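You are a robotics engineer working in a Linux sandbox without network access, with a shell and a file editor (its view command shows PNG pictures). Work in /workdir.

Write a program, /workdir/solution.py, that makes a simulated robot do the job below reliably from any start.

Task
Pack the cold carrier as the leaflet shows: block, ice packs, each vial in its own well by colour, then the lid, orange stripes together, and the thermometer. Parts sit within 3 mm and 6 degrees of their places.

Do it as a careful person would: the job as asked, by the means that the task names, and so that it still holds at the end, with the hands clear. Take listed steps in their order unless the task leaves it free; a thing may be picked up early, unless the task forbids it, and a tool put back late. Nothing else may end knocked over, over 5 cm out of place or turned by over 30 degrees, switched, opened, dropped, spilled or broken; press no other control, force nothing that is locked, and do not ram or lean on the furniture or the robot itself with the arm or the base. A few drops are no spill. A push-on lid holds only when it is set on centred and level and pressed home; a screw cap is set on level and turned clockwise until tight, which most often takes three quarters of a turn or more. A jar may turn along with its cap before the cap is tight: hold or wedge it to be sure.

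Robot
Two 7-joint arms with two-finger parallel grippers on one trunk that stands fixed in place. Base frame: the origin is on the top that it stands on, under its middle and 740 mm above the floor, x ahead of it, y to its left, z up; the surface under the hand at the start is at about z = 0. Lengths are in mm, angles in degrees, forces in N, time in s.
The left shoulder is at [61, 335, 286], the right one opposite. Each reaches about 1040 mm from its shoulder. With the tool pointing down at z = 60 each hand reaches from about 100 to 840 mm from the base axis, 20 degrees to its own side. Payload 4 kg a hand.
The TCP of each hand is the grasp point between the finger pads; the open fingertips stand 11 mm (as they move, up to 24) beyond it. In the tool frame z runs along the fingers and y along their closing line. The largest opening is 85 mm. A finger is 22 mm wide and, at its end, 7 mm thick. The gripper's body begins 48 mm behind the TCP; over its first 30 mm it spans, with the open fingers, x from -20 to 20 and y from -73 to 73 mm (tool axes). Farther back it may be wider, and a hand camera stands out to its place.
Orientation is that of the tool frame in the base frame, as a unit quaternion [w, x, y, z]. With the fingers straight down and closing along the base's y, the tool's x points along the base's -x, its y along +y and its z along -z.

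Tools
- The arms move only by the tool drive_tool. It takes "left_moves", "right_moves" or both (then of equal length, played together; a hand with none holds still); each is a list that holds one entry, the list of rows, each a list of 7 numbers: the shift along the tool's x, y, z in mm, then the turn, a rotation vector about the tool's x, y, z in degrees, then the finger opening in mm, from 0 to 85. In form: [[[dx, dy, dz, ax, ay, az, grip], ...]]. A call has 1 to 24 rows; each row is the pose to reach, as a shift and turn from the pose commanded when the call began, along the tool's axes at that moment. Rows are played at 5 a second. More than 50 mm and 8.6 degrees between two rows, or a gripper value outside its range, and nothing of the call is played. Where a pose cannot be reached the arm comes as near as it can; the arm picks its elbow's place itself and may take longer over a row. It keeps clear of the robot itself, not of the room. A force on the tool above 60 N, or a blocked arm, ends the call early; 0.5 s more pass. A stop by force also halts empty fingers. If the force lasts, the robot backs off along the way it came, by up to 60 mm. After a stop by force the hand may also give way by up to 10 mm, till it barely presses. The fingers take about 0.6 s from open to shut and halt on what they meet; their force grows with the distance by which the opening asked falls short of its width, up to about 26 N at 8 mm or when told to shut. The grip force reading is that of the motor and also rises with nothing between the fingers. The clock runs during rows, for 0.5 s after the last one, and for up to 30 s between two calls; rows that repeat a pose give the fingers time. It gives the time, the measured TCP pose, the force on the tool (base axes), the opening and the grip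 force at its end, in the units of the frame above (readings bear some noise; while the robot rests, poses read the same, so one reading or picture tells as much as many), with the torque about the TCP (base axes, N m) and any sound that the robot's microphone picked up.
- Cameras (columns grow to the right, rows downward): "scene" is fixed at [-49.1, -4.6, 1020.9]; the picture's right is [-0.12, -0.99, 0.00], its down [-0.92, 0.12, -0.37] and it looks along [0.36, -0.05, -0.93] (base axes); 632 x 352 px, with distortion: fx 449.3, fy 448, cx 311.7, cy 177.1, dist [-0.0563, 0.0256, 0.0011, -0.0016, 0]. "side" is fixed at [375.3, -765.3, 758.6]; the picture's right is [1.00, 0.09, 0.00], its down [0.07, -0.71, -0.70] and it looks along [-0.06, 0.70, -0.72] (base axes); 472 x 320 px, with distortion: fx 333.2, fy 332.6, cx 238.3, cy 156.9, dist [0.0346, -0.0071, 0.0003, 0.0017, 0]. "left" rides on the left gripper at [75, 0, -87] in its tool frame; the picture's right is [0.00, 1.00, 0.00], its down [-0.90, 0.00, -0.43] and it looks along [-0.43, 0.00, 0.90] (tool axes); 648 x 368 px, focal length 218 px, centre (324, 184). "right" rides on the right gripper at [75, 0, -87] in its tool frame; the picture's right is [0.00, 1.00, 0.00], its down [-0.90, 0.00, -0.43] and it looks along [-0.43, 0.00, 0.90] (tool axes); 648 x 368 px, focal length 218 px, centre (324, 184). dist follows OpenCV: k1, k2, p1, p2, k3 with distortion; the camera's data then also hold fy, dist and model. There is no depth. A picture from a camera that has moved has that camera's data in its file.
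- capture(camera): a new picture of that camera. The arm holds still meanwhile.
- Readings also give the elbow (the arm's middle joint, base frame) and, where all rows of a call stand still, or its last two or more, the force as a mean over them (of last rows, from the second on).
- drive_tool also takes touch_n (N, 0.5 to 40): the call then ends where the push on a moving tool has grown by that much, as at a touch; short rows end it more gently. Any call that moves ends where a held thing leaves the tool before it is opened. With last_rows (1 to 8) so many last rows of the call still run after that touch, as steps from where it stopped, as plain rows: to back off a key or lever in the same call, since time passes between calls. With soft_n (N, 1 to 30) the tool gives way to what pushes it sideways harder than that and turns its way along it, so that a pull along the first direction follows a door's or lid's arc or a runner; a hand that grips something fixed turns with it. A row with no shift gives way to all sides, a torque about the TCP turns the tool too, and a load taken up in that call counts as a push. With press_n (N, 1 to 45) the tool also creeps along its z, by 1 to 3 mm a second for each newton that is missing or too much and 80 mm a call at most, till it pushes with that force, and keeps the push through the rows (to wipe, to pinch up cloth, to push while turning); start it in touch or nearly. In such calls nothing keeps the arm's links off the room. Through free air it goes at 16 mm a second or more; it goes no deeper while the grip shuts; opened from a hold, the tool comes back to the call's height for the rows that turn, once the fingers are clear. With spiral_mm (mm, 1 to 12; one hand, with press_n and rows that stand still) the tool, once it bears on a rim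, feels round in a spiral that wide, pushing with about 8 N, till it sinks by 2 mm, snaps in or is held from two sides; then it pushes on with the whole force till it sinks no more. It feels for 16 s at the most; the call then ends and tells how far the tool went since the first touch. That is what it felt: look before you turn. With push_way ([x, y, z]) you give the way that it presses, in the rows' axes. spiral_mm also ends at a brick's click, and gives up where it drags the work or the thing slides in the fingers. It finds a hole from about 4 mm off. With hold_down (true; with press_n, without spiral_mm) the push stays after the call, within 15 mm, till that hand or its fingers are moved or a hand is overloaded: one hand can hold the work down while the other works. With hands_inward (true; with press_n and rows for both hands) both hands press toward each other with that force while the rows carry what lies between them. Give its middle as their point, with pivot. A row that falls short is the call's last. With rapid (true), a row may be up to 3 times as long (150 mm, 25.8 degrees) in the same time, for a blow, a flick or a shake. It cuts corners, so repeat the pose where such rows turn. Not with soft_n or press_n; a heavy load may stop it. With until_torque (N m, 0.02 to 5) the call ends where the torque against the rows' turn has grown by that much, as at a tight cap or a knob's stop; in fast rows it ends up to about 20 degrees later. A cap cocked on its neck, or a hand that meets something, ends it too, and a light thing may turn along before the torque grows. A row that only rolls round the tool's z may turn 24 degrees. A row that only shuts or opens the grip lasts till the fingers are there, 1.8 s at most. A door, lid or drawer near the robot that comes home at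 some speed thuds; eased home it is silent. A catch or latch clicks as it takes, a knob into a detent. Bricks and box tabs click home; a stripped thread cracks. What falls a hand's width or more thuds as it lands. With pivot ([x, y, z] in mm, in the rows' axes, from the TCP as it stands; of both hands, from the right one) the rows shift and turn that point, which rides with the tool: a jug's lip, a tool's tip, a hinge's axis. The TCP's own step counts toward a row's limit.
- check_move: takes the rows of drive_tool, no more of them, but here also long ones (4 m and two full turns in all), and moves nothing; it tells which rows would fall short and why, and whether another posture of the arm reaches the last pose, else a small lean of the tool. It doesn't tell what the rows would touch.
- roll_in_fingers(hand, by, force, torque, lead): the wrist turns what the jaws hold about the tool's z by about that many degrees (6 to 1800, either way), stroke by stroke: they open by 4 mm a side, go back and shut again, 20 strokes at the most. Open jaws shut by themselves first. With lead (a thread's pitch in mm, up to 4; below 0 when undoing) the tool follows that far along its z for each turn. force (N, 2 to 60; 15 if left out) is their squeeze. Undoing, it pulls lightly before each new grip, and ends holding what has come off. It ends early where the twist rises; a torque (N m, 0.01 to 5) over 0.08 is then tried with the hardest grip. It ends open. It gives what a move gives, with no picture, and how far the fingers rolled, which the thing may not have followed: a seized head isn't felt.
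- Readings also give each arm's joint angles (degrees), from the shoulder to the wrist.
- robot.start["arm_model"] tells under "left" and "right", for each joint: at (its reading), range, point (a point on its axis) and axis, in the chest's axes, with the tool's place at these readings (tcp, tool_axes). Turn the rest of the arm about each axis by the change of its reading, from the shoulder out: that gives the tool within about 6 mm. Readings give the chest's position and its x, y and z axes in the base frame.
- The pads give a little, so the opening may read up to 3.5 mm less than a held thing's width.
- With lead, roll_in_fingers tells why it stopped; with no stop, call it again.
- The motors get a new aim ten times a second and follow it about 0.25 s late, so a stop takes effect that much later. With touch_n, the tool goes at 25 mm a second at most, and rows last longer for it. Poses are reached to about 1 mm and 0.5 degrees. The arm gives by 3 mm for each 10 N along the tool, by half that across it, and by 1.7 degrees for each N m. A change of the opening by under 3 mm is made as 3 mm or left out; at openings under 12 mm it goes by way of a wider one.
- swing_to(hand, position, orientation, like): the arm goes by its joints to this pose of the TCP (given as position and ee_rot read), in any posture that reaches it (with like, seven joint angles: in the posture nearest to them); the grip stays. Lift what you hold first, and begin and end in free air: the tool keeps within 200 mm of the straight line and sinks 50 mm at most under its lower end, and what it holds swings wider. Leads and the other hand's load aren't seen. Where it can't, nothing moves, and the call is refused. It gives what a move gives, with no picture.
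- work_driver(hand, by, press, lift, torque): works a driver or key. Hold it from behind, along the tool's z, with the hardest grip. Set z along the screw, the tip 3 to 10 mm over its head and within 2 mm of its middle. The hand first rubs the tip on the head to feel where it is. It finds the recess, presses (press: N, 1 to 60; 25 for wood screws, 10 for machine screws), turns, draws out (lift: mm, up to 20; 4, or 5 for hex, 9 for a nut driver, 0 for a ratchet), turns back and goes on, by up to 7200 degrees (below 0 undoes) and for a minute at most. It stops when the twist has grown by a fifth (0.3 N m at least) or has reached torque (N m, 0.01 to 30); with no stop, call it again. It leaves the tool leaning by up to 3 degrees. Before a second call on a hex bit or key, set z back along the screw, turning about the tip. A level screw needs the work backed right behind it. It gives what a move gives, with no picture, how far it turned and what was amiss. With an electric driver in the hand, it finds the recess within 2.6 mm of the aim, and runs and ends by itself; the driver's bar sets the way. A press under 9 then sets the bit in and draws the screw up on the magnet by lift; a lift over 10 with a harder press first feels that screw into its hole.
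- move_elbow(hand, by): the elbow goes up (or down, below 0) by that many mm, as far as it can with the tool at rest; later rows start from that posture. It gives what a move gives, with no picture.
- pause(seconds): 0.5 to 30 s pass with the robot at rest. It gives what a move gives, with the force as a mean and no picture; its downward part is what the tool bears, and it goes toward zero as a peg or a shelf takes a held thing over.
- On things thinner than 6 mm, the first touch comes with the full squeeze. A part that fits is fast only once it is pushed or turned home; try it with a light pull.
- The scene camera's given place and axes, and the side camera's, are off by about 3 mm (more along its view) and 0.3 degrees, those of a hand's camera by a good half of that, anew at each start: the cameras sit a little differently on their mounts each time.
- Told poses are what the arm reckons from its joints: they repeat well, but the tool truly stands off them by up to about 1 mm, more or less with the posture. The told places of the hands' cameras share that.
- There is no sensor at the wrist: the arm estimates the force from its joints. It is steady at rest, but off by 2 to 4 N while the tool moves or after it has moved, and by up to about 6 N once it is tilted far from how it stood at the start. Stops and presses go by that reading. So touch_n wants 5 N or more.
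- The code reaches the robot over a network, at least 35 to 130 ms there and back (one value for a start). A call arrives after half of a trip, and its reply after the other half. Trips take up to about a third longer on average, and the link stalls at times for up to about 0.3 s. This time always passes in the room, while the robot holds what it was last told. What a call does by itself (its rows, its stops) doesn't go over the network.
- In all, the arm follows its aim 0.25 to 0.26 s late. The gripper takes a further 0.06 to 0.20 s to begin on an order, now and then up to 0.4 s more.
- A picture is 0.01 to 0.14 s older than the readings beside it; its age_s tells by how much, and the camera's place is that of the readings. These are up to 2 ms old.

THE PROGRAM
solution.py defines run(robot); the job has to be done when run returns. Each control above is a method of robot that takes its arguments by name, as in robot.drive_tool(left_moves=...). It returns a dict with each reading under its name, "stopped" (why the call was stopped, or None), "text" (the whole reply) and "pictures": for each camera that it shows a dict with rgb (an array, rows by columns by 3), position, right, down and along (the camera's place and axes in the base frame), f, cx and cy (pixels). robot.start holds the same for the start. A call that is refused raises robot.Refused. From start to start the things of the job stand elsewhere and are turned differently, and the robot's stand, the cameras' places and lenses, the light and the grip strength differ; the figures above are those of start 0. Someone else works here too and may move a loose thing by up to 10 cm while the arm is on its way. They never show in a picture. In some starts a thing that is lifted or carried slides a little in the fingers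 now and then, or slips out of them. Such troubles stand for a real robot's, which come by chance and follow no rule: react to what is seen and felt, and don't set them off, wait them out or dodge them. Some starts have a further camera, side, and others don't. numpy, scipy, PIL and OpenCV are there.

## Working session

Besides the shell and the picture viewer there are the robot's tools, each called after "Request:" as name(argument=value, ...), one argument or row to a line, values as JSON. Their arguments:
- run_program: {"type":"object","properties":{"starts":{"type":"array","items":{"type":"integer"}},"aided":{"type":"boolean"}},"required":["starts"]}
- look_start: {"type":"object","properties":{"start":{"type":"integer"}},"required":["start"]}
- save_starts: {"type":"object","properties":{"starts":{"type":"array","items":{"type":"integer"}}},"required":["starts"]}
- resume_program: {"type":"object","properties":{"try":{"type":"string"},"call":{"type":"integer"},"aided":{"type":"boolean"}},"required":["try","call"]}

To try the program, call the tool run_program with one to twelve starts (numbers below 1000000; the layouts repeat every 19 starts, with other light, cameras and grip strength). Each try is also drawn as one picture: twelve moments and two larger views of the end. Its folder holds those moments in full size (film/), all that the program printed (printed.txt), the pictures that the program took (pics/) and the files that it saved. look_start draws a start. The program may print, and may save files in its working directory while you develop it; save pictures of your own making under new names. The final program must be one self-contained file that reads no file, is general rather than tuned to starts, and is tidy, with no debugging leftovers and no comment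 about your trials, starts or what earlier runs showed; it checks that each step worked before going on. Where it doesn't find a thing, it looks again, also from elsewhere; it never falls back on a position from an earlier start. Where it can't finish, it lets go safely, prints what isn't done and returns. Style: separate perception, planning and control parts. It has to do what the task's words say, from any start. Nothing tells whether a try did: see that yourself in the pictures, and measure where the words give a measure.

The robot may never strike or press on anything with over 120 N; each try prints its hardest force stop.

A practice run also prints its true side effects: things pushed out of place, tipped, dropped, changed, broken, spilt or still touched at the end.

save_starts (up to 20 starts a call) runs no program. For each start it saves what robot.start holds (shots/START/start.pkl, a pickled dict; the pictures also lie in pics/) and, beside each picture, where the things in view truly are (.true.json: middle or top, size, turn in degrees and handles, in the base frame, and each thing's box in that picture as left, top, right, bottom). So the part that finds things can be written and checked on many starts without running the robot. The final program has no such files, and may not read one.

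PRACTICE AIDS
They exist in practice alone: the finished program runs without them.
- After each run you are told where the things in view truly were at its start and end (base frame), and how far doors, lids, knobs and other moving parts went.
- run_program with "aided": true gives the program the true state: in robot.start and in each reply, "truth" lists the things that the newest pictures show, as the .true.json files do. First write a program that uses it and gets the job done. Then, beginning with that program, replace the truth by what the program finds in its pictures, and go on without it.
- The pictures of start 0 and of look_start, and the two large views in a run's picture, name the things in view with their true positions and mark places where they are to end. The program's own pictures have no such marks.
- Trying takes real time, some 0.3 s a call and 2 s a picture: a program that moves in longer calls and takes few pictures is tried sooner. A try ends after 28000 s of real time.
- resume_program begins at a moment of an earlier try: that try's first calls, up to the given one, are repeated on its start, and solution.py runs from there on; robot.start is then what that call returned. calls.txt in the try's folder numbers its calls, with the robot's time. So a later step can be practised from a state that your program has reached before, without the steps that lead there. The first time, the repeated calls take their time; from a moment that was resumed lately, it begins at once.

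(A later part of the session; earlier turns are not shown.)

```bash
cd /workdir && cat src/c_perception.py
```

```text
# ======================================================================================
# Perception
# ======================================================================================

HUES = {"red": (0, 18), "orange": (-38, 16), "yellow": (-79, 16), "green": (-140, 22),
        "blue": (120, 16), "navy": (137, 12), "ice": (156, 10)}
SHADES = {"cream": (0, 0.25), "plain": (-0.5, -0.1), "dim": (0.2, -0.3), "dark": (-0.15, -0.5),
          "black": (-0.15, -0.5)}
CAMERA_MOUNT = shift(75.1, 0, -87.1) @ turn(y=-25.49) @ turn(z=90)


def fingertip(opening):
    """How far the fingertips stand beyond the TCP."""
    return np.sqrt(57.15 ** 2 - (opening / 2 - 5.8) ** 2) - 32.8


def finger_pieces(opening):
    """The corners of the convex pieces of both fingers, in the tool frame."""
    y, z = opening / 2, fingertip(opening)
    pad = [(11, y, z), (11, y + 7, z), (11, y + 8, z - 38), (11, y, z - 38)]
    links = [(12, y + 7, z - 19), (12, y + 12, z - 19), (13.5, y + 32, z - 52),
             (13.5, y / 2 + 54, -100), (19.5, 5, -88), (19.5, y + 1, z - 42)]
    return [np.vstack([np.multiply(piece, (x, side, 1)) for x in (-1, 1)])
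            for piece in (pad, links) for side in (-1, 1)]


def sample(image, uv, smooth=True):
    """The image's values at a two-dimensional array of places."""
    return cv2.remap(image, uv.astype(np.float32), None,
                     cv2.INTER_LINEAR if smooth else cv2.INTER_NEAREST)


class View:
    """A picture of a hand camera with the camera's pose, and what is derived from it."""

    def __init__(self, picture, camera, opening):
        self.camera, self.eye = camera, camera[:3, 3]
        self.distance = self.eye[2]  # about how far away the things in it are
        self.focal = picture["f"]
        self.centre = np.array([picture["cx"], picture["cy"]]) - 0.5
        self.rgb = picture["rgb"].astype(np.float32)
        red, green, blue = np.moveaxis(self.rgb, -1, 0)
        self.channels = np.dstack([0.3 * red + 0.59 * green + 0.11 * blue,
                                   1.5 * (red - green), 0.75 * (red + green) - 1.5 * blue])
        self.channels[..., 1:] = cv2.GaussianBlur(self.channels[..., 1:], (0, 0), 0.6)
        self.clear = self._clear_of_gripper(opening)
        self.edges, self.noise = self._find_edges()
        self.maps, self.spreads = {}, {}

    def _clear_of_gripper(self, opening):
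        clear = np.ones(self.rgb.shape[:2], np.uint8)
        for piece in finger_pieces(opening):
            uv = self.pixels(carry(inv(CAMERA_MOUNT), piece))
            cv2.fillConvexPoly(clear, cv2.convexHull(np.round(uv).astype(np.int32)), 0)
        clear[int(self.centre[1] + 0.64 * self.focal):] = 0
        return cv2.erode(clear, np.ones((5, 5)), borderValue=0)

    def _find_edges(self):
        """Thin edges as vectors of their doubled angle, and the slope that the grain causes."""
        smooth = cv2.GaussianBlur(self.channels, (0, 0), 0.8)
        dx, dy = (cv2.Sobel(smooth, cv2.CV_32F, *order, scale=1 / 8) for order in ((1, 0), (0, 1)))
        doubled = (dx * dx - dy * dy).sum(axis=2) + 2j * (dx * dy).sum(axis=2)
        slope, angle = np.sqrt(np.abs(doubled)), np.angle(doubled)
        noise = max(1.5, 2.0 * float(np.median(slope[self.clear > 0])))
        grid = np.dstack(np.indices(slope.shape)[::-1])
        across = np.dstack([np.cos(angle / 2), np.sin(angle / 2)])
        near, far = ([sample(slope, grid + side * step * across) for side in (-1, 1)]
                     for step in (1.0, 3.0))
        ridge = (slope - np.minimum(*far)).clip(0) * (slope >= np.maximum(*near)) * self.clear
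        weight = ridge ** 2 / (ridge ** 2 + noise ** 2)
        return np.dstack([weight * np.cos(angle), weight * np.sin(angle)]), noise

    def spread_edges(self, blur):
        """The edges, widened so that a line that passes nearby still meets them."""
        if blur not in self.spreads:
            spread = cv2.GaussianBlur(self.edges, (0, 0), blur) * (2.5 * blur)
            self.spreads[blur] = spread / np.maximum(norm(spread, axis=2, keepdims=True), 1)
        return self.spreads[blur]

    def likeness(self, colour):
        """How much each pixel has that colour, from 0 to 1, whatever the light is like."""
        if "chroma" not in self.maps:
            logs = np.log(cv2.GaussianBlur(self.rgb, (0, 0), 0.6) + 5)
            chroma = (logs[..., 0] - logs[..., 1]) + 1j * (logs[..., 2] - logs[..., 1])
            grey = (np.abs(chroma + 0.12j) < 0.2) & (self.clear > 0)
            cast = np.median(chroma[grey].real) + 1j * np.median(chroma[grey].imag)
            self.maps["chroma"] = chroma - cast
            self.maps["light"] = logs[..., 1] - np.median(logs[..., 1][grey])
        if colour not in self.maps:
            chroma, light = self.maps["chroma"], self.maps["light"]
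            vivid = np.clip((np.abs(chroma) - 0.14) / 0.16, 0, 1)
            if colour in HUES:
                hue, width = HUES[colour]
                like = vivid * np.exp(-0.5 * (wrap(np.angle(chroma, deg=True) - hue) / width) ** 2)
            else:
                start, full = SHADES[colour]
                like = (1 - vivid) * np.clip((light - start) / (full - start), 0, 1)
            self.maps[colour] = like.astype(np.float32)
        return self.maps[colour]

    def from_tool(self, tool):
        """A copy of the view that is told in the frame of the tool, to look at its load."""
        view = copy.copy(self)
        view.camera = inv(tool) @ self.camera
        view.eye, view.distance = view.camera[:3, 3], 160
        return view

    def past(self, load):
        """A copy of the view with the part masked out that a thing in the hand covers."""
        kept = np.ones_like(self.clear)
        for solid in load.shape.solids:
            uv = self.pixels(carry(inv(self.camera) @ load.pose, solid.surface(12)))
            cv2.fillConvexPoly(kept, cv2.convexHull(np.round(uv).astype(np.int32)), 0)
        view = copy.copy(self)
        view.clear = self.clear * cv2.erode(kept, np.ones((7, 7)))
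        view.edges, view.spreads = self.edges * view.clear[..., None], {}
        return view

    def without(self, things):
        """A copy of the view that lacks the edges which these things account for."""
        kept = np.ones_like(self.clear)
        for thing in things:
            outline = Outline.of(thing.shape, 2.0)
            points, _, uv, _, length = (a[0] for a in outline.project(self, thing.pose[None]))
            shown = (length > 0) & (outline.large | (thing.shape.reach < 30))
            shown[shown] = ~outline.hidden(self, thing.pose, points[shown], [])
            columns, rows = np.round(uv[shown]).astype(int).T
            kept[rows, columns] = 0
            if thing.shape is LEAFLET:
                face = carry(inv(self.camera) @ thing.pose, LEAFLET.marks[0][0].surface(30))
                if (face[:, 2] > 20).any():
                    corners = np.round(self.pixels(face[face[:, 2] > 20])).astype(np.int32)
                    cv2.fillConvexPoly(kept, cv2.convexHull(corners), 0)
        view = copy.copy(self)
        view.edges, view.spreads = self.edges * cv2.erode(kept, np.ones((5, 5)))[..., None], {}
        return view

    def colours(self, image, points):
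        """The values of an image of this view at points of the base frame."""
        uv = self.pixels(carry(inv(self.camera), points))
        return np.concatenate([sample(image, uv[None, first:first + 30000])[0]
                               for first in range(0, len(uv), 30000)])

    def pixels(self, points):
        """Where points of the camera's frame lie in the picture."""
        return points[..., :2] / np.maximum(points[..., 2:], 1) * self.focal + self.centre

    def shows(self, points):
        """Whether points of the base frame lie in the picture, clear of the gripper."""
        uv = self.pixels(carry(inv(self.camera), np.reshape(points, (-1, 3))))
        column, row = np.round(uv).astype(int).T
        rows, columns = self.clear.shape
        return self.clear[row.clip(0, rows - 1), column.clip(0, columns - 1)] > 0

    def is_near(self, points, shape):
        """Whether a shape at each of the points is near enough to be worth looking for."""
        return norm(points - self.eye, axis=1) < 1.35 * self.distance + shape.reach

    def hidden(self, points, things):
        """Whether one of the things stands in front of each point of the base frame."""
        hidden = np.zeros(points.shape[:-1], bool)
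        for thing in things:
            back = inv(thing.pose)
            own, eye = carry(back, points), carry(back, self.eye)
            for solid in thing.shape.solids:
                hidden |= solid.hides(own, eye, 0.5 if solid.top > 20 else -0.5)
        return hidden


class Outline:
    """Points along all the edges that a shape may show."""

    def __init__(self, shape, spacing):
        self.shape = shape
        solids = [] if shape.marks_only else shape.solids
        rings = [(solid, height, face, 1, 0) for solid in solids
                 for height, face in ((solid.top, 1), (solid.bottom, -1))
                 if solid.half[:2].max() > spacing / 2]
        rings += [(mark, mark.top, 1, 0, darker) for mark, darker in shape.marks]
        rows = [[x, y, height, -ny, nx, 0, nx * sided, ny * sided, face, length, darker,
                 prism.half.max() > 20]
                for prism, height, face, sided, darker in rings
                for (x, y), (nx, ny), length in zip(*prism.ring(spacing))]
        self.flanks = []
        for solid, side in itertools.product(solids, (-1, 1)):
            count = int(np.ceil(2 * solid.half[2] / spacing))
            length = 2 * solid.half[2] / count
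            self.flanks.append((solid, side, slice(len(rows), len(rows) + count)))
            rows += [[0, 0, solid.bottom + (k + 0.5) * length, 0, 0, 1, 0, 0, 0, length, 0,
                      solid.half.max() > 20] for k in range(count)]
        rows = np.array(rows, np.float32)
        self.points, self.tangents, self.sides = rows[:, :3], rows[:, 3:6], rows[:, 6:8]
        self.faces, self.lengths, self.darker = rows[:, 8:11].T
        self.large = rows[:, 11] > 0

    @classmethod
    def of(cls, shape, spacing):
        if spacing not in shape.outlines:
            shape.outlines[spacing] = cls(shape, spacing)
        return shape.outlines[spacing]

    def project(self, view, poses):
        """For a stack of poses: the points in the shape's frame and in the camera's, their
        pixels, the edges' directions there, and the length in pixels that each point shows."""
        local = (inv(view.camera) @ poses).astype(np.float32)
        eyes = -np.einsum("nij,ni->nj", local[:, :3, :3], local[:, :3, 3])
        facing = ((eyes[:, :2] @ self.sides.T > (self.points[:, :2] * self.sides).sum(axis=1))
                  | ((eyes[:, 2:] - self.points[:, 2]) * self.faces > 0))
        points = np.tile(self.points, (len(poses), 1, 1))
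        for solid, side, span in self.flanks:
            place, outside = solid.flank(eyes, side)
            points[:, span, :2], facing[:, span] = place[:, None], outside[:, None]
        seen = carry(local, points)
        depth = np.maximum(seen[..., 2:], 1)
        rays = seen[..., :2] / depth
        tangents = self.tangents @ local[:, :3, :3].transpose(0, 2, 1)
        along = (tangents[..., :2] - rays * tangents[..., 2:]) * (view.focal / depth)
        scale = np.hypot(along[..., 0], along[..., 1]) + 1e-6
        uv = rays * view.focal + view.centre.astype(np.float32)
        length = facing * sample(view.clear, uv, smooth=False) * scale * self.lengths
        return points, seen, uv, along / scale[..., None], length

    def hidden(self, view, pose, points, others):
        """Which of the points the shape's own body or other things hide."""
        eye = carry(inv(pose), view.eye)
        hidden = view.hidden(carry(pose, points), others)
        for solid in self.shape.solids:
            hidden |= solid.hides(points, eye, -1.2)
        return hidden


def in_sight(shape, poses, view):
    """The indices of the poses that the view shows from nearby, in handy portions."""
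    middles = carry(poses, shape.middle[None])[:, 0]
    chosen = np.flatnonzero(view.is_near(middles, shape) & (view.shows(middles) | (shape.reach > 80)))
    return [chosen[first:first + 2000] for first in range(0, len(chosen), 2000)]


def rate_places(shape, places, views):
    """A quick measure of how many of the views show any edges round each place."""
    sums = np.zeros((2, len(places)))
    for view in views:
        blur = 0.5 * shape.reach * view.focal / view.distance
        clear_edges = (norm(view.edges, axis=2) > 0.55).astype(np.float32)
        busy = np.minimum(cv2.GaussianBlur(clear_edges, (0, 0), blur) * blur / 0.5, 1)
        shown = view.shows(places) & view.is_near(places, shape)
        if shown.any():
            sums[:, shown] += [view.colours(busy, places[shown]), np.ones(shown.sum())]
    return sums[0] / (sums[1] + 0.3)


def rate_colours(shape, poses, views):
    """A quick measure of how well the views show the shape's colours at each pose."""
    sums = np.zeros((2, max(1, len(shape.patches)), len(poses)))
    for view in views if shape.patches else ():
        for part in in_sight(shape, poses, view):
            local = inv(view.camera) @ poses[part]
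            for index, (colour, points) in enumerate(shape.patches):
                uv = view.pixels(carry(local, points))
                clear = sample(view.clear, uv, smooth=False)
                sums[0, index, part] += (sample(view.likeness(colour), uv) * clear).mean(axis=1)
                sums[1, index, part] += clear.mean(axis=1)
    return (sums[0] / (sums[1] + 0.3)).mean(axis=0)


def rate_edges(shape, poses, views, step):
    """A quick measure of how well the views show the shape's edges within a step of each pose."""
    outline = Outline.of(shape, max(9.0, round(shape.reach / 2.5)))
    matched, total = np.zeros((2, len(poses)))
    for view in views:
        blur = max(0.7, round(step * view.focal / view.distance * 0.8) / 2)
        for part in in_sight(shape, poses, view):
            _, _, uv, along, length = outline.project(view, poses[part])
            matched[part] += (edge_match(view, blur, uv, along) * length).sum(axis=1)
            total[part] += length.sum(axis=1)
    return matched / (total + 2 * shape.reach)


def edge_match(view, blur, uv, along):
    """1 where the picture has an edge in that direction, -1 where one runs across it."""
    found = sample(view.spread_edges(blur), uv)
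    x, y = along[..., 0], along[..., 1]
    return found[..., 0] * (y * y - x * x) - found[..., 1] * (2 * x * y)


def judge(shape, pose, views, others):
    """The share of the shape's visible edges and colours that the views bear out, and the
    length of those edges in pixels."""
    outline = Outline.of(shape, 2.0 if shape.reach < 50 else 5.0)
    matched = total = 0.0
    colours = np.zeros((len(shape.patches), 2))
    for view in views:
        points, _, uv, along, length = outline.project(view, pose[None])
        if not length.any():
            continue
        length = length * ~outline.hidden(view, pose, points[0], others)
        matched += (edge_match(view, 0.9, uv, along) * length).sum()
        total += length.sum()
        for sums, (colour, points) in zip(colours, shape.patches):
            points = carry(pose, points)
            shown = view.shows(points) & ~view.hidden(points, others)
            sums += view.colours(view.likeness(colour), points) @ shown, shown.sum()
    colour = np.mean([like / count for like, count in colours if count] or [1.0])
    return matched / (total + shape.reach), colour, total


def find_steps(view, uv, normals, darker, reach):
    """The distance along each normal to the clearest step in colour, and its clearness."""
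    offsets = np.arange(-reach - 2, reach + 2.01, 0.25)
    line = uv[:, None] + offsets[:, None] * normals[:, None]
    aside = normals[:, None, ::-1] * [0.7, -0.7]
    profile = (sample(view.channels, line + aside) + sample(view.channels, line - aside)) / 2
    kernel = np.arange(-7, 8) * np.exp(-0.5 * (np.arange(-7, 8) / 2.4) ** 2)
    change = cv2.filter2D(profile, -1, kernel[None] * 4 / (kernel @ np.arange(-7, 8)))
    slope = norm(change, axis=2) * (change[..., 0] * darker[:, None] >= 0)
    before, here, after = slope[:, 7:-9], slope[:, 8:-8], slope[:, 9:-7]
    merit = np.sqrt(here) * np.exp(-(offsets[8:-8] / reach) ** 2) * (here > before) * (here >= after)
    best = np.arange(len(uv)), merit.argmax(axis=1)
    before, here, after = before[best], here[best], after[best]
    fraction = 0.5 * (before - after) / np.minimum(before - 2 * here + after, -1e-6)
    clearness = (merit[best] > 0) * here ** 2 / (here ** 2 + (2 * view.noise) ** 2)
    return offsets[8:-8][best[1]] + 0.25 * fraction.clip(-1, 1), clearness


def fit(shape, guess, views, others, freedom, reaches=(4, 3, 2, 1.5, 1.5), pivot=None):
    """Moves a guessed pose till the shape's edges lie on those of the views.

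    freedom tells how far the pivot, by default the shape's middle, may shift along, and the
    shape turn about, the axes of the views' frame.
    """
    outline = Outline.of(shape, 2.0 if shape.reach < 50 else 5.0)
    pivot = shape.middle if pivot is None else pivot
    middle = carry(guess, pivot)
    stiffness = np.diag(1 / np.square(freedom, dtype=float))
    pose, change, hidden = guess, np.zeros(6), {}
    for reach in reaches:
        rows, misses, weights = [], [], []
        for view in views:
            points, seen, uv, along, length = (a[0] for a in outline.project(view, pose[None]))
            if not length.any():
                continue
            if view not in hidden or reach == reaches[2]:
                hidden[view] = outline.hidden(view, pose, points, others)
            use = (length > 0.2) & ~hidden[view]
            if not use.any():
                continue
            normals, seen = along[use, ::-1] * [-1, 1], seen[use]
            offset, clearness = find_steps(view, uv[use], normals, outline.darker[use], reach)
            depthwise = -(normals * seen[:, :2]).sum(axis=1) / seen[:, 2]
            pull = np.column_stack([normals, depthwise]) * view.focal / seen[:, 2:]
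            pull = pull @ view.camera[:3, :3].T
            lever = (points[use] - pivot) @ pose[:3, :3].T
            rows.append(np.hstack([pull, np.radians(np.cross(lever, pull))]))
            misses.append(offset)
            weights.append(clearness * np.minimum(length[use], 3) * (1 + np.abs(outline.darker[use])))
        if not rows:
            break
        rows, misses, weights = np.vstack(rows), np.concatenate(misses), np.concatenate(weights)
        step = np.zeros(6)
        for scale in reach * np.array([0.6, 0.4, 0.25, 0.25]):
            weighted = rows.T * (weights / (1 + ((misses - rows @ step) / scale) ** 2) ** 2)
            step = np.linalg.solve(weighted @ rows + stiffness, weighted @ misses - stiffness @ change)
        change += step
        pose = shift(*(middle + change[:3])) @ turn(*change[3:]) @ shift(*-middle) @ guess
    return pose


def best_apart(poses, scores, count, spacing, shape):
    """The best poses, leaving out those that nearly repeat a better one."""
    order = np.argsort(-scores)[:40 * count]
    probes = carry(poses[order], shape.probes).reshape(len(order), -1)
    kept, open_ = [], np.ones(len(order), bool)
    while open_.any() and len(kept) < count:
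        kept.append(open_.argmax())
        open_ &= np.abs(probes - probes[kept[-1]]).max(axis=1) > spacing
    return poses[order[kept]], scores[order[kept]]


def search(shape, poses, views, step, freedom):
    """The likeliest poses of a shape, closed in on from a stack of poses that lie a step apart."""
    colours = rate_colours(shape, poses, views)
    likely = colours >= (0.6 if shape.reach < 150 else 0.4) * colours.max()
    poses = poses[likely]
    scores = rate_edges(shape, poses, views, step) + 0.5 * colours[likely]
    dice = np.random.default_rng(0)
    loose = np.array(freedom) > 1
    beam = 60 if shape.reach < 40 else 30
    while step > 1.2:
        poses, scores = best_apart(poses, scores, beam, 1.5 * step, shape)
        step, beam = step / 1.6, max(5, int(beam / 1.8))
        for _ in range(2):
            moves = dice.uniform(-1, 1, (len(poses), 24, 6)) * loose * step
            moves[:, 0] = 0
            turns = Rotation.from_rotvec(moves[..., 3:].reshape(-1, 3) / shape.reach).as_matrix()
            trials = np.repeat(poses, 24, axis=0)
            middles = carry(trials, shape.middle[None])[:, 0] + moves[..., :3].reshape(-1, 3)
            trials[:, :3, :3] = turns @ trials[:, :3, :3]
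            trials[:, :3, 3] = middles - trials[:, :3, :3] @ shape.middle
            rated = rate_edges(shape, trials, views, step) + 0.5 * rate_colours(shape, trials, views)
            rated = rated.reshape(-1, 24)
            poses = trials.reshape(-1, 24, 4, 4)[np.arange(len(poses)), rated.argmax(axis=1)]
            scores = rated.max(axis=1)
    return best_apart(poses, scores, 5, 4, shape)[0]


def stances(shape, tilts, step):
    """Poses of a shape that rests at the origin with one of the tilts, facing any way."""
    poses = []
    for lean in tilts:
        pose = turn(*lean)
        middle, low = carry(pose, shape.middle), carry(pose, shape.skin)[:, 2].min()
        pose = shift(-middle[0], -middle[1], -low * any(lean)) @ pose
        count = int(np.ceil(2 * np.pi * shape.reach / (1.5 * step)))
        if shape.round and lean[0] % 180 == 0:
            count = 1
        poses += [turn(z=360 * k / count) @ pose for k in range(count)]
    return np.array(poses)


def calibrate(pictures):
    """How a hand camera truly sits in its told frame, from pictures of the open finger pads."""
    lines = [((7, 42.87, 11.45), (-7, 42.87, 11.45), 10, 1),
             ((-11, 42.87, 4), (-11, 42.87, -23), 14, 1),
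             ((11, 44.25, 4), (11, 44.25, -23), 14, -1),
             ((11, 49.5, -8), (11, 49.5, -23), 8, 1),
             ((11, 46, -26.13), (11, 48.5, -26.13), 4, -1)]
    points = np.vstack([np.linspace(first, last, count) for first, last, count, _ in lines])
    tangents = np.vstack([[np.subtract(last, first)] * count for first, last, count, _ in lines])
    darker = np.concatenate([[sign] * count for _, _, count, sign in lines])
    points, tangents = (np.vstack([half, half * [1, -1, 1]]) for half in (points, unit(tangents)))
    darker = np.concatenate([darker, -darker])

    def solve(view):
        def project(error, spots_):
            return view.pixels(carry(inv(CAMERA_MOUNT @ shift(*error[:3]) @ turn(*error[3:6])), spots_))

        error = np.zeros(7)
        for reach in (7, 4, 2.5, 2):
            uv = project(error, points)
            normals = unit(project(error, points + 0.1 * tangents) - uv)[:, ::-1] * [-1, 1]
            normals *= darker[:, None]
            offset, clearness = find_steps(view, uv, normals, np.ones(len(uv)), reach)
            found = uv + offset[:, None] * normals
            error = least_squares(lambda e: np.concatenate([
                np.sqrt(clearness) * (((found - project(e, points)) * normals).sum(1) - e[6]) / 0.15,
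                e / [1.2, 1.2, 1.2, 0.1, 0.1, 0.1, 0.3]]), error, loss="soft_l1").x
        return error

    error = np.median([solve(View(picture, np.eye(4), 85)) for picture in pictures], axis=0)
    return shift(*error[:3]) @ turn(*error[3:6])
```

```bash
cd /workdir && cat src/d_scene.py
```

```text
TABLE = (50, 680, -620, 640)
FREE = (20, 20, 20, 20, 20, 20)
LEVEL = (20, 20, 10, 0.1, 0.1, 20)
ON_TABLE = (20, 20, 1, 0.1, 0.1, 20)


def around(point, reach):
    """The part of the table within reach of a point, as (x0, x1, y0, y1)."""
    return (max(point[0] - reach, TABLE[0] - 60), point[0] + reach,
            point[1] - reach, point[1] + reach)


def about_middle(shape, pose, rotation):
    """The pose after a turn, given in the base frame's axes, about the shape's middle."""
    middle = carry(pose, shape.middle)
    return shift(*middle) @ rotation @ shift(*-middle) @ pose


def levelled(shape, pose):
    """The pose laid flat on the face that it nearly rests on; None if it clearly leans."""
    faces = np.vstack([np.eye(3), -np.eye(3)])
    if shape.round:
        faces = np.array([[0, 0, 1], [0, 0, -1], unit(pose[2, :3] * [1, 1, 0])])
    up = pose[:3, :3] @ faces[(faces @ pose[2, :3]).argmax()]
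    if up[2] < np.cos(np.radians(8)):
        return None
    return about_middle(shape, pose, turn(*np.degrees(np.cross(up, [0, 0, 1]))))


def cap_end_up(pose, views, others):
    """A lying vial's pose with z toward the cap, which is the end that looks like the label."""
    shape = VIALS["white"]
    bands = spots([0], [0], (3.5, 6, 8, 19, 25, 31, 42, 44, 46.5))
    contrast = np.zeros((2, 2))
    for view in views:
        points = carry(pose, bands)
        aside = np.cross(np.cross(pose[:3, 2], view.eye - points), pose[:3, 2])
        points += 6 * unit(aside)
        shown = (view.shows(points) & ~view.hidden(points, others)).reshape(3, 3)
        seen = np.log(view.colours(view.rgb, points) + 5).reshape(3, 3, 3)
        if shown.any(axis=1).all():
            low, label, high = (band[part].mean(axis=0) for band, part in zip(seen, shown))
            contrast += [[norm(low - label), 1], [norm(high - label), 1]]
    if contrast[0, 0] >= contrast[1, 0]:
        return pose
    return pose @ shift(z=shape.height) @ turn(x=180)


def read_needle(pose, views):
    """The thermometer's pose, turned as its red needle tells; None if the face isn't seen."""
    angles = np.radians(np.arange(360))
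    rays = np.column_stack([np.cos(angles), np.sin(angles), np.zeros(360)])
    redness, count = np.zeros(360), 0
    for view in views:
        hub = carry(pose, np.array([0, 0, THERMOMETER.height]))
        if unit(view.eye - hub) @ pose[:3, 2] < 0.5 or norm(view.eye - hub) > 260:
            continue
        face = spots(*[np.arange(-2, 2.1, 0.2)] * 2, [0]) @ pose[:3, :3].T + hub
        if not view.shows(hub + 10 * rays @ pose[:3, :3].T).all():
            continue
        dark = -view.colours(view.channels, face)[:, 0]
        weights = np.maximum(dark - np.percentile(dark, 85), 0) + 1e-6
        hub = weights @ face / weights.sum()
        for radius in np.arange(3.5, 9.1, 0.5):
            seen = view.colours(view.channels, hub + radius * rays @ pose[:3, :3].T)
            seen = seen[:, 1] - 0.5 * seen[:, 0]
            redness += seen - np.median(seen)
            count += 1
    if not count or redness.max() < 8 * count:
        return None
    peak = np.maximum(redness - 0.6 * redness.max(), 0)
    return pose @ turn(z=heading(peak @ rays) - NEEDLE_ANGLE)


def measure_load(load, views, opening):
    """The pose of a thing in the fingers, from views in the tool's frame; None if not seen.

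    The pads fix it along their closing line; it can only slide on them and turn about that line.
    """
    shape = load.shape
    pinch = np.array([0, 0, fingertip(opening) - 6])
    pivot = carry(inv(load.pose), pinch)

    def rate(guess, freedom):
        pose = fit(shape, guess, views, [], freedom, pivot=pivot)
        edges, colour, _ = judge(shape, pose, views, [])
        return edges * min(1, colour + 0.25), pose

    kept = rate(load.pose, (0.15, 0.3, 0.15, 0.1, 0.3, 0.1))
    slides = np.array([shift(*(pinch + [x, 0, z])) @ turn(y=angle) @ shift(*-pinch) @ load.pose
                       for x, z, angle in spots(range(-9, 10, 3), range(-6, 16, 3), range(-40, 41, 5))])
    guesses = [load.pose, *search(shape, slides, views, 3, (5, 0, 5, 0, 5, 0))]
    slid = [rate(guess, (1, 0.3, 3, 0.1, 5, 0.1)) for guess in guesses]
    slid = [(score - 0.03 - 0.003 * sum(apart(pose @ shift(*pivot), load.pose @ shift(*pivot))), pose)
            for score, pose in slid]
    score, pose = max([kept, *slid], key=lambda pair: pair[0])
    measure_load.scores = kept, max(slid, key=lambda pair: pair[0])
    return pose if score > 0.2 else None


class Scene:
    """Where the things are, as far as the pictures have shown it."""

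    def __init__(self):
        shapes = {"base": BASE, "leaflet": LEAFLET, "lid": LID, "first board": BOARD,
                  "second board": BOARD, "block": BLOCK, "first ice pack": ICE_PACK,
                  "second ice pack": ICE_PACK}
        shapes.update({f"{colour} vial": shape for colour, shape in VIALS.items()
                       if colour != "white"})
        shapes.update({"thermometer": THERMOMETER, "white vial": VIALS["white"]})
        self.things = {name: Thing(name, shape) for name, shape in shapes.items()}
        self.holes = []  # places where a board has, or may have, a hole

    def known(self, *left_out):
        return [thing for thing in self.things.values()
                if thing.pose is not None and thing not in left_out]

    def missing(self):
        return [thing for thing in self.things.values() if thing.pose is None]

    def seat(self, name):
        """The pose in which a part is to end, from that of the part that takes it."""
        seat, support, _ = STEPS[name]
        carrier, holder = self.things["base"].pose, self.things[support]
        if support in STEPS and holder.pose is not None:
            options = [holder.pose @ turned @ inv(STEPS[support].seat)
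                       for turned in symmetries(holder.shape)]
            carrier = min(options, key=lambda option: apart(option, carrier)[1])
        return carrier @ seat

    def is_seated(self, name):
        """Whether a part sits all the way down in its own hole."""
        thing, support = self.things[name], STEPS[name].support
        if thing.pose is None or (support in STEPS and not self.is_seated(support)):
            return False
        seat, top = self.seat(name), np.array([0, 0, thing.shape.height])
        pose = min((thing.pose @ turned for turned in symmetries(thing.shape)),
                   key=lambda pose: apart(pose, seat)[1])
        off = carry(pose, top) - carry(seat, top)
        return (norm(off[:2]) < 5 and abs(off[2]) < 2.8
                and apart(pose, seat)[1] < (16 if thing.shape.round else 5))

    def needle_error(self):
        """How far the thermometer is turned from the way that the leaflet shows."""
        turned = inv(self.seat("thermometer")) @ self.things["thermometer"].pose
        return heading(turned[:, 0])

    def is_done(self, name):
        thing = self.things[name]
        return self.is_seated(name) and not (thing.turn_known and abs(self.needle_error()) > 3.5)

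    def ground(self, places, thing):
        """The height of what a thing would rest on at each place."""
        heights = np.zeros(len(places))
        for other in self.known(thing):
            if other.shape.reach > max(50, 0.9 * thing.shape.reach) and tilt(other.pose) < 10:
                own = carry(inv(other.pose), places)
                for solid in other.shape.solids:
                    own[:, 2] = solid.middle[2]
                    over = (solid.distance(own) < 0) & (solid.half[:2].min() > 20)
                    heights = np.maximum(heights, over * (other.pose[2, 3] + solid.top))
        return heights

    def places(self, thing, views, area, step):
        """Points a step apart on the surfaces of the area, where the thing might be."""
        shape = thing.shape
        places = spots(np.arange(area[0], area[1] + step, step),
                       np.arange(area[2], area[3] + step, step), [0])
        for twin in self.known(thing):
            if twin.shape.solids[0] is shape.solids[0]:
                places = places[norm(places[:, :2] - twin.middle[:2], axis=1) > 0.9 * shape.girth]
        for place in thing.refuted:
            places = places[norm(places[:, :2] - place[:2], axis=1) > 30]
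        if thing.name in STEPS:
            seated = thing.name == "lid" and self.is_seated("lid")
            places[:, 2] = thing.pose[2, 3] if seated else self.ground(places, thing)
        if shape.reach < 80:
            busy = rate_places(shape, places + [0, 0, 15], views)
            places = places[busy >= 0.4 * busy.max()]
        return places

    def guesses(self, thing, tilts, places, step):
        """The poses in which the thing rests with one of the tilts at one of the places."""
        if thing.shape is LEAFLET:
            rests = np.array([turn(z=yaw) @ LEAFLET_STANCE for yaw in range(-12, 13, 4)])
        else:
            rests = stances(thing.shape, tilts, step)
        poses = np.repeat(rests, len(places), axis=0)
        poses[:, :3, 3] += np.tile(places, (len(rests), 1))
        standing = (poses[:, 2, 2] > 0.99) & (poses[:, 2, 3] > 10)
        return np.vstack([poses[~standing]] + [shift(z=-sink) @ poses[standing]
                                               for sink in thing.shape.sinks])

    def rate(self, thing, guess, views, judged):
        """Fits the thing from a guess; gives how well the pictures bear it out, and the pose."""
        shape, others = thing.shape, self.known(thing)
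        loose = len(shape.rests) > 1
        poses = [fit(shape, guess, views, others, FREE if loose else ON_TABLE)]
        flats = [levelled(shape, pose) for pose in (poses[0], guess) if loose]
        for flat in [flat for flat in flats if flat is not None][:1]:
            poses.append(fit(shape, flat, views, others, LEVEL, (3, 2, 1.5, 1.5)))
        rated = []
        for bonus, pose in zip((0, 0.025), poses):
            edges, colour, _ = judge(shape, pose, judged, others)
            rated.append(((edges + bonus) * min(1, colour + 0.25) * self.has_room(thing, pose), pose))
        return max(rated, key=lambda pair: pair[0])

    def has_room(self, thing, pose):
        """Whether the thing can have that pose without being in the table or in another thing."""
        shape = thing.shape
        if shape is LEAFLET:
            return True
        skin, middle = carry(pose, shape.skin), carry(pose, shape.middle)
        top = skin[skin[:, 2] > skin[:, 2].max() - 3]
        for other in self.known(thing):
            if abs(other.shape.reach - shape.reach) < 5 and norm(other.middle - middle) < 0.8 * shape.girth:
                return False
            if other.shape.reach > shape.reach + 10:
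                own = carry(inv(other.pose), top)
                if min(solid.distance(own).min() for solid in other.shape.solids) < -5:
                    return False
        return skin[:, 2].min() > -5

    def find(self, thing, views, area, hints=()):
        """Looks for the thing in the area and at the hinted poses; tells if it was found."""
        shape = thing.shape
        others = self.known(thing)
        bare = [view.without(others) for view in views]
        judged = bare if shape.reach < 50 else views
        step = np.clip(round(shape.reach / 6), 5, 20)
        rated = [self.rate(thing, pose, views, judged) for pose in hints]
        places = self.places(thing, bare, area, step) if area else None
        for tilts in shape.rests if area else ():
            freedom = (ON_TABLE if len(shape.rests) == 1 else
                       LEVEL if tilts is shape.rests[0] else FREE)
            guesses = self.guesses(thing, tilts, places, step)
            rated += [self.rate(thing, pose, views, judged)
                      for pose in search(shape, guesses, bare, step, freedom)]
            if max(score for score, _ in rated) > shape.sure:
                break
        self.rated = rated
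        score, pose = max(rated, key=lambda pair: pair[0])
        if score < 0.7 * shape.sure:
            return False
        if shape in VIALS.values() and tilt(pose) > 25:
            pose = cap_end_up(pose, views, others)
        if shape.round and 3 < tilt(pose) < 177:
            pose = pose @ turn(z=heading(pose[2]))
        needle = read_needle(pose, views) if shape is THERMOMETER and tilt(pose) < 60 else None
        thing.pose, thing.turn_known = pose if needle is None else needle, needle is not None
        thing.doubtful = score < shape.sure
        return True

    def lose(self, thing):
        thing.last_place, thing.pose = thing.middle, None

    def follow_carrier(self, views):
        """Finds the carrier again, with all that is in it; tells if it was found."""
        seated = [self.things[name] for name in STEPS if self.is_seated(name)]
        lead = self.things["lid" if self.is_seated("lid") else "base"]
        before = lead.pose
        if not self.find(lead, views, around(lead.middle, 120), [before]):
            return False
        for thing in seated + [self.things["base"]]:
            if thing is not lead:
                thing.pose = lead.pose @ inv(before) @ thing.pose
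        return True

    def refine_block(self, views):
        """Measures where the seated block lies within the play of its pocket."""
        block = self.things["block"]
        pose = fit(BLOCK, self.seat("block"), views, self.known(block), (1, 1, 1, 0.1, 0.1, 1))
        block.pose = pose if max(apart(pose, self.seat("block"))) < 2.5 else self.seat("block")

    def review(self, views, *left_out):
        """Notes which of the other parts in the views have been moved."""
        for thing in self.known(*left_out):
            if thing.name not in STEPS or self.is_seated(thing.name):
                continue
            others = self.known(thing)
            if judge(thing.shape, thing.pose, views, others)[2] < 6 * thing.shape.reach:
                continue
            if self.rate(thing, thing.pose, views, views)[0] < 0.5 * thing.shape.sure:
                before = thing.pose
                if self.find(thing, views, around(thing.middle, 120)) and thing.doubtful:
                    thing.pose = before

    def find_missing(self, views):
        for thing in self.missing():
            if self.find(thing, views, TABLE) and thing.shape is BOARD:
                self._tell_boards_apart(views)
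            if thing.shape is ICE_PACK and thing.pose is not None:
                self.holes += list(carry(thing.pose, spots([0], (-20, 20), [0])))

    def _tell_boards_apart(self, views):
        """Gives the holes and the post to the board, and the end of it, that shows them best."""
        boards = [thing for thing in self.known() if thing.shape is BOARD]
        if len(boards) == 2:
            options = [(board, board.pose @ turn(z=yaw)) for board in boards for yaw in (0, 180)]
            board, pose = max(options, key=lambda option: judge(
                VIAL_HOLES, option[1], views, self.known(option[0]))[0])
            board.shape, board.pose = VIAL_BOARD, pose
            self.holes += [carry(pose, hole.middle) for hole, _ in VIAL_BOARD.marks]
```

```bash
cd /workdir && cat src/e_planning.py
```

```text
# ======================================================================================
# Planning
# ======================================================================================

SHOULDERS = {"left": np.array([58, 333, 286]), "right": np.array([58, -333, 286])}
UPPER_ARM, FOREARM, HAND_LENGTH = 420.8, 314.4, 309.5
DOWN = np.diag([-1.0, 1, -1, 1])
ROW_SHIFT, ROW_TURN = 44, 7.5
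TRAVEL_MARGIN, TRAVEL_HEIGHT = 10, 95
STAND = Thing("stand", Shape([cylinder(100, 0, 125), Prism(90, 60, 0, 60, 130, x=40)]
                             + [cylinder(104, 0, 340, 60, y) for y in (-330, 330)]), np.eye(4))
WALL = Shape([Prism(40, 1600, 0, 0, 500, x=20)])
IDLE_HAND = Shape([cylinder(220, -20, 360)])


def tool_pose(point, yaw=180, lean=0):
    """The tool pointing down at a point, with its camera on the far side unless turned."""
    return shift(*point) @ turn(z=yaw) @ DOWN @ turn(y=lean)


def raised(pose, by):
    return shift(z=by) @ pose


def glide(start, goal, long_way=False, spacing=ROW_SHIFT):
    """Poses along the straight line to the goal, turning about the vertical either way round."""
    def lean_and_yaw(pose):
        axis = np.cross([0, 0, -1], pose[:3, 2])
        lean = unit(axis) * np.degrees(np.arctan2(norm(axis), -pose[2, 2]))
        return np.append(lean, heading((turn(*-lean) @ pose @ DOWN)[:, 0]))

    first, way = lean_and_yaw(start), goal[:3, 3] - start[:3, 3]
    change = lean_and_yaw(goal) - first
    change[3] = wrap(change[3]) - long_way * np.copysign(360, wrap(change[3]))
    count = int(np.ceil(max(norm(way) / spacing, (norm(change[:3]) + abs(change[3])) / ROW_TURN, 1)))
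    return [shift(*(start[:3, 3] + part * way)) @ turn(*(first + part * change)[:3])
            @ turn(z=first[3] + part * change[3]) @ DOWN for part in np.arange(1, count + 1) / count]


def posture(hand, poses):
    """With the elbow up: the wrist's distance from the shoulder, its bend, and its roll, which
    has its limits at 0 and 360."""
    span = poses[..., :3, 3] - HAND_LENGTH * poses[..., :3, 2] - SHOULDERS[hand]
    distance, outward = norm(span, axis=-1, keepdims=True), unit(span)
    along = (UPPER_ARM ** 2 - FOREARM ** 2 + distance ** 2) / (2 * distance)
    upward = unit([0, 0, 1] - outward * outward[..., 2:])
    elbow = along * outward + np.sqrt(np.maximum(UPPER_ARM ** 2 - along ** 2, 0)) * upward
    x, y, z = np.moveaxis(np.einsum("...ij,...i->...j", poses[..., :3, :3], unit(elbow - span)), -1, 0)
    return distance[..., 0], np.degrees(np.arccos(np.clip(-z, -1, 1))), np.degrees(np.arctan2(y, x)) % 360


def strain(hand, poses):
    """How awkward each pose is for the arm; infinite where it is out of reach."""
    distance, bend, roll = posture(hand, poses)
    lean = np.degrees(np.arccos(np.clip(-poses[..., 2, 2], -1, 1)))
    twist = np.abs(roll - 180)
    across = -np.sign(SHOULDERS[hand][1]) * poses[..., 1, 3]
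    cost = (lean + 0.05 * twist + 0.08 * np.maximum(across, 0) + np.maximum(twist - 125, 0)
            + 0.5 * (np.maximum(290 - distance, 0) + np.maximum(distance - 660, 0))
            + np.maximum(bend - 100, 0) + 2 * np.maximum(30 - bend, 0))
    within = (distance > 255) & (distance < 715) & (bend < 112) & (twist < 158) & (lean < 65)
    return np.where(within, cost, np.inf)


def can_pass(hand, path):
    """Whether the wrist stays in reach and off the limit of its roll along a path."""
    distance, bend, roll = posture(hand, np.array(path))
    return (248 < distance.min() and distance.max() < 725 and bend.max() < 115
            and np.abs(np.diff(roll)).max(initial=0) < 90)


@functools.lru_cache
def hand_balls(opening):
    """Balls in the tool frame that cover the hand, with more margin away from the fingertips."""
    points = []
    for piece in finger_pieces(opening):
        rim = piece[len(piece) // 2:]
        for first, last in zip(rim, np.roll(rim, 1, axis=0)):
            count = int(norm(last - first) / (4 if len(rim) == 4 else 8)) + 1
            edge = np.linspace(first, last, count, endpoint=False)
            points += [edge * [across, 1, 1] for across in np.linspace(-1, 1, 5)]
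    points = np.vstack(points)
    body = np.array([(0, 0, z, 56) for z in range(-115, -330, -35)]
                    + [(82, 0, -98, 36), (62, 0, -140, 42)])
    return (np.vstack([points, body[:, :3]]),
            np.append(0.3 + 0.06 * (fingertip(opening) - points[:, 2]), body[:, 3]))


def clearance(poses, opening, obstacles, load=None):
    """The least gap between the hand, with its load, and the table or an obstacle; and the
    least height above the table."""
    points, radii = hand_balls(round(opening))
    if load:
        points = np.vstack([points, carry(load.pose, load.shape.skin)])
        radii = np.append(radii, np.zeros(len(load.shape.skin)))
    points, radii = carry(np.array(poses), points).reshape(-1, 3), np.tile(radii, len(poses))
    gap = height = (points[:, 2] - radii).min()
    for thing in obstacles:
        near = np.flatnonzero(norm(points - thing.middle, axis=1) - radii < thing.shape.reach + 25)
        if len(near):
            own = carry(inv(thing.pose), points[near])
            gap = min(gap, *((solid.distance(own) - radii[near]).min() for solid in thing.shape.solids))
    return gap, height


@dataclass(eq=False)
class Grasp:
    pose: np.ndarray  # of the tool, in the thing's frame
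    width: float
    cost: float


def pinches(frame, width, leans, beyond, aside=0.0, cost=0.0):
    """Grasps that close along the frame's y and lean about it.

    The frame's origin comes to lie that far behind the fingertips and aside of their middle.
    """
    return [Grasp(frame @ DOWN @ turn(y=side * lean) @ shift(-side * aside, 0, beyond - fingertip(width))
                  @ turn(z=flip), width, cost)
            for lean in leans for side in ((1, -1) if lean else (1,)) for flip in (0, 180)]


@functools.lru_cache
def grasps_of(shape):
    across = turn(z=90)
    if shape is LID:
        grasps = pinches(shift(z=85), 16, (0, 10, 20, 30), 9)
    elif shape is BLOCK:
        grasps = (pinches(shift(z=38), 54, (0, 10, 20), 6)
                  + pinches(shift(36, 0, 30), 54, (45, 135), 8, cost=60)
                  + pinches(shift(36, 0, 12), 54, (45, 135), 8, cost=60)
                  + pinches(shift(z=4), 54, (180,), 6, cost=60))
    elif shape is ICE_PACK:
        grasps = (pinches(shift(z=58) @ across, 18, (0, 10, 20), 5.5)
                  + pinches(shift(z=58) @ across, 18, (20, 30), 2, cost=5)
                  + pinches(shift(0, 19, 59) @ across, 18, (45,), 3, cost=20)
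                  + pinches(shift(z=54), 56, (0, 15, 30), 10, cost=25)
                  + pinches(shift(z=56), 56, (35, 45, 55), 5, 5.5, cost=25))
    elif shape is THERMOMETER:
        grasps = (pinches(shift(z=43), 32, (0, 10), 5)
                  + pinches(shift(z=44), 32, (20, 35, 45, 55), 3.2, -3.5)
                  + pinches(shift(z=39.2), 32, (125, 135, 145), 3.2, -3.5)
                  + pinches(shift(10.5, 0, 41.7) @ turn(y=90) @ across, 12.5, (0,), 5.5, cost=30))
    else:
        grasps = (pinches(shift(z=43), 13, (0, 10, 20, 30), 7)
                  + pinches(shift(z=44), 13, (40, 50), 4, cost=5)
                  + pinches(shift(z=44.5), 13, (35, 45, 55), 3.7, 7.3, cost=10)
                  + pinches(shift(z=8), 13, (135,), 4, cost=10)
                  + pinches(shift(z=25), 13, (90,), 5, cost=20))
    found = {}
    for turned, grasp in itertools.product(symmetries(shape), grasps):
        pose = turned @ grasp.pose
        found.setdefault(pose_key(pose), Grasp(pose, grasp.width, grasp.cost))
    return list(found.values())


def pose_key(pose):
    return (np.round(pose, 2) + 0.0).tobytes()


@dataclass
class Transfer:
    """A way to bring a thing to a target with one grasp."""
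    cost: float
    hand: str
    grasp: Grasp
    pick: np.ndarray
    opening: float
    place: np.ndarray
    release: float


class Planner:
    """Chooses grasps, viewpoints and routes that keep clear of what the scene holds."""

    def __init__(self, scene):
        self.scene = scene
        self.failures = []  # (hand, tool pose) of what has gone wrong before

    def obstacles(self, hand, *left_out):
        leaflet = self.scene.things["leaflet"].pose
        wall = Thing("wall", WALL, shift(700 if leaflet is None else leaflet[0, 3] + 170))
        idle = Thing("idle hand", IDLE_HAND, shift(*parking("left" if hand == "right" else "right")[:3, 3]))
        return self.scene.known(*left_out) + [STAND, wall, idle]

    def routes(self, hand, start, goal, opening, load=None):
        """Paths that rise, cross and sink to the goal, the lowest first."""
        obstacles = self.obstacles(hand)
        far = norm(goal[:2, 3] - start[:2, 3]) > 130 or apart(start, goal)[1] > 40
        for extra in (0, 20, 45, 80, 130, 190):
            height = max(start[2, 3], goal[2, 3]) + extra
            first, last = (raised(pose, height - pose[2, 3]) for pose in (start, goal))
            middle = tool_pose((400, (start[1, 3] + goal[1, 3]) / 2, height))
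            crossings = [glide(first, last), glide(first, last, True)]
            if far:
                crossings += [glide(first, middle, there) + glide(middle, last, on)
                              for there, on in itertools.product((False, True), repeat=2)]
            rise = glide(start, first) + [first] if height > start[2, 3] + 5 else []
            sink = [last] + glide(last, goal) if height > goal[2, 3] + 5 else []
            for crossing in crossings:
                path = rise + crossing + sink if rise or sink or far else glide(start, goal)
                if can_pass(hand, [start] + path):
                    gap, lowest = clearance([first] + crossing, opening, obstacles, load)
                    if gap >= TRAVEL_MARGIN and (lowest >= TRAVEL_HEIGHT or not far):
                        yield path

    def in_the_clear(self, hand, pose, opening, load=None):
        """The pose, raised as little as it takes to be clear of everything; None if it can't be."""
        obstacles = self.obstacles(hand)
        for extra in (0, 15, 30, 50, 75, 105):
            higher = raised(pose, extra)
            if (can_pass(hand, [higher]) and 12 < posture(hand, higher)[2] < 348
                    and clearance([higher], opening, obstacles, load)[0] >= TRAVEL_MARGIN + 3):
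                return higher
        return None

    def beside(self, hand, pose, spread, opening, load=None):
        """Viewpoints to the sides of a pose, the most useful first."""
        sideways = unit(pose[:3, 1] * [1, 1, 0])
        options = []
        for cost, angle in ((0, 0), (0, 180), (60, 90), (60, -90)):
            moved = shift(*carry(turn(z=angle), spread * sideways)) @ pose
            moved = self.in_the_clear(hand, moved, opening, load)
            if moved is not None:
                options.append((cost + moved[2, 3] + min(strain(hand, moved), 150), moved))
        return [moved for _, moved in sorted(options, key=lambda option: option[0])]

    def viewpoint(self, hand, point, distance):
        """A handy pose of the open hand that looks at a point from a distance; None if none."""
        poses = np.array([tool_pose(point, yaw, lean) @ shift(z=-distance)
                          for yaw in range(0, 360, 30) for lean in (0, -20, 20, -35, 35)])
        costs = strain(hand, poses) + 30 * (1 - poses[:, 0, 0])
        for index in np.argsort(costs)[:12]:
            pose = self.in_the_clear(hand, poses[index], 85) if costs[index] < np.inf else None
            if pose is not None:
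                return pose
        return None

    def _finger_room(self, hand, pose, width, gaps, obstacles):
        """The cost of the tightness round a pose, and how far the fingers may open there."""
        column = [raised(pose, height) for height in (0, 7, 16, 30, 50)]
        if not can_pass(hand, column):
            return np.inf, width
        shut = clearance([pose], width, obstacles[1:])[0]
        best = np.inf, width
        for narrowness, gap in gaps if shut > -1 else ():
            spare = min(shut, clearance(column, width + gap, obstacles)[0])
            if spare > -1:
                best = min(best, (narrowness + 4 * max(0, 4 - spare) + 30 * max(0, -spare), width + gap))
            if spare >= min(shut, 4):
                break
        again = sum(hand == tried and max(apart(pose, failed)) < 12 for tried, failed in self.failures)
        return best[0] + 25 * again, best[1]

    def transfers(self, tools, thing, targets, grasps=None):
        """Ways to bring a thing to one of the (pose, cost) targets, the best first.

        tools gives the present pose of each hand that may do it. With grasps given, the thing
        is in the hand already.
        """
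        held, grasps = grasps is not None, grasps or grasps_of(thing.shape)
        poses = np.array([grasp.pose for grasp in grasps])
        places = np.array([pose for pose, _ in targets])[:, None] @ poses
        hands, costs, picks = list(tools), [], {}
        for hand in hands:
            picks[hand] = tools[hand][None] if held else thing.pose @ poses
            now, then, last = (posture(hand, pose)[2] for pose in (tools[hand], picks[hand], places))
            costs.append([grasp.cost for grasp in grasps] + np.array([[cost] for _, cost in targets])
                         + (0 if held else strain(hand, picks[hand])) + strain(hand, places)
                         + 0.06 * np.abs(then - now) + (0.3 if held else 0.03) * np.abs(last - then))
        costs, rooms, ready = np.array(costs), {}, []

        def room(hand, pose, grasp, thing_pose, gaps):
            key = hand, pose_key(pose), gaps
            if key not in rooms:
                obstacles = [Thing(thing.name, thing.shape, thing_pose)] + self.obstacles(hand, thing)
                rooms[key] = self._finger_room(hand, pose, grasp.width, gaps, obstacles)
            return rooms[key]

        for flat in np.argsort(costs, axis=None)[:np.isfinite(costs).sum()]:
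            while ready and ready[0][0] <= costs.flat[flat]:
                yield heapq.heappop(ready)[2]
            which, target, index = np.unravel_index(flat, costs.shape)
            hand, grasp, place = hands[which], grasps[index], places[target, index]
            pick = picks[hand][index]
            tight, opening = (0, 0) if held else room(
                hand, pick, grasp, thing.pose, ((0, 22), (6, 15), (16, 10)))
            if tight < np.inf:
                cramped, release = room(hand, place, grasp, targets[target][0], ((0, 14), (4, 9)))
                cost = costs.flat[flat] + tight + cramped
                if cost < np.inf:
                    heapq.heappush(ready, (cost, flat, Transfer(cost, hand, grasp, pick, opening, place, release)))
        while ready:
            yield heapq.heappop(ready)[2]

    def free_spots(self, thing, near):
        """Flat, empty places where a thing can be set down, the handiest first."""
        places = spots(range(220, 521, 20), range(-500, 501, 20), [0])
        places[:, 2] = self.scene.ground(places, thing)
        room = np.full(len(places), 110.0)
        for offset in spots((-1, 0, 1), (-1, 0, 1), [0]) * (thing.shape.reach + 20):
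            room[self.scene.ground(places + offset, thing) != places[:, 2]] = 0
        for hole in self.scene.holes:
            room = np.minimum(room, 2 * norm(places[:, :2] - hole[:2], axis=1))
        for other in self.obstacles("left", thing):
            own = carry(inv(other.pose), places + [0, 0, 10])
            for solid in other.shape.solids:
                if solid is not BOARD.solids[0]:
                    room = np.minimum(room, solid.distance(own))
        merit = (room - 0.05 * norm(places[:, :2] - near[:2], axis=1) - 0.1 * np.abs(places[:, 0] - 380)
                 + 30 * (places[:, 2] > 0) - 1000 * (places[:, 2] > BOARD_TOP + 5))
        return places[np.argsort(-merit)]

    def rests(self, thing, near):
        """Poses in which a thing can lie or stand at a free spot."""
        spot = self.free_spots(thing, near)[0]
        tilts = [lean for group in thing.shape.rests for lean in group
                 if lean[0] % 90 == lean[1] % 90 == 0]
        if thing.shape is THERMOMETER:
            tilts = [(90, 0), (180, 0)]
        step = 2 * np.pi * thing.shape.reach / (1.5 * 7.9)
        return shift(*spot) @ stances(thing.shape, tilts, step)

    def detours(self, tools, thing, targets):
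        """Ways to lay a thing down afresh, so that a second grasp can bring it to a target."""
        stops = []
        for rest in self.rests(thing, thing.middle):
            thing.pose, before = rest, thing.pose
            onward = next(self.transfers(tools, thing, targets), None)
            thing.pose = before
            if onward:
                stops += [(rest @ turned, onward.cost) for turned in symmetries(thing.shape)]
        return self.transfers(tools, thing, stops) if stops else iter(())


def parking(hand):
    return tool_pose((330, np.copysign(560, SHOULDERS[hand][1]), 320))
```

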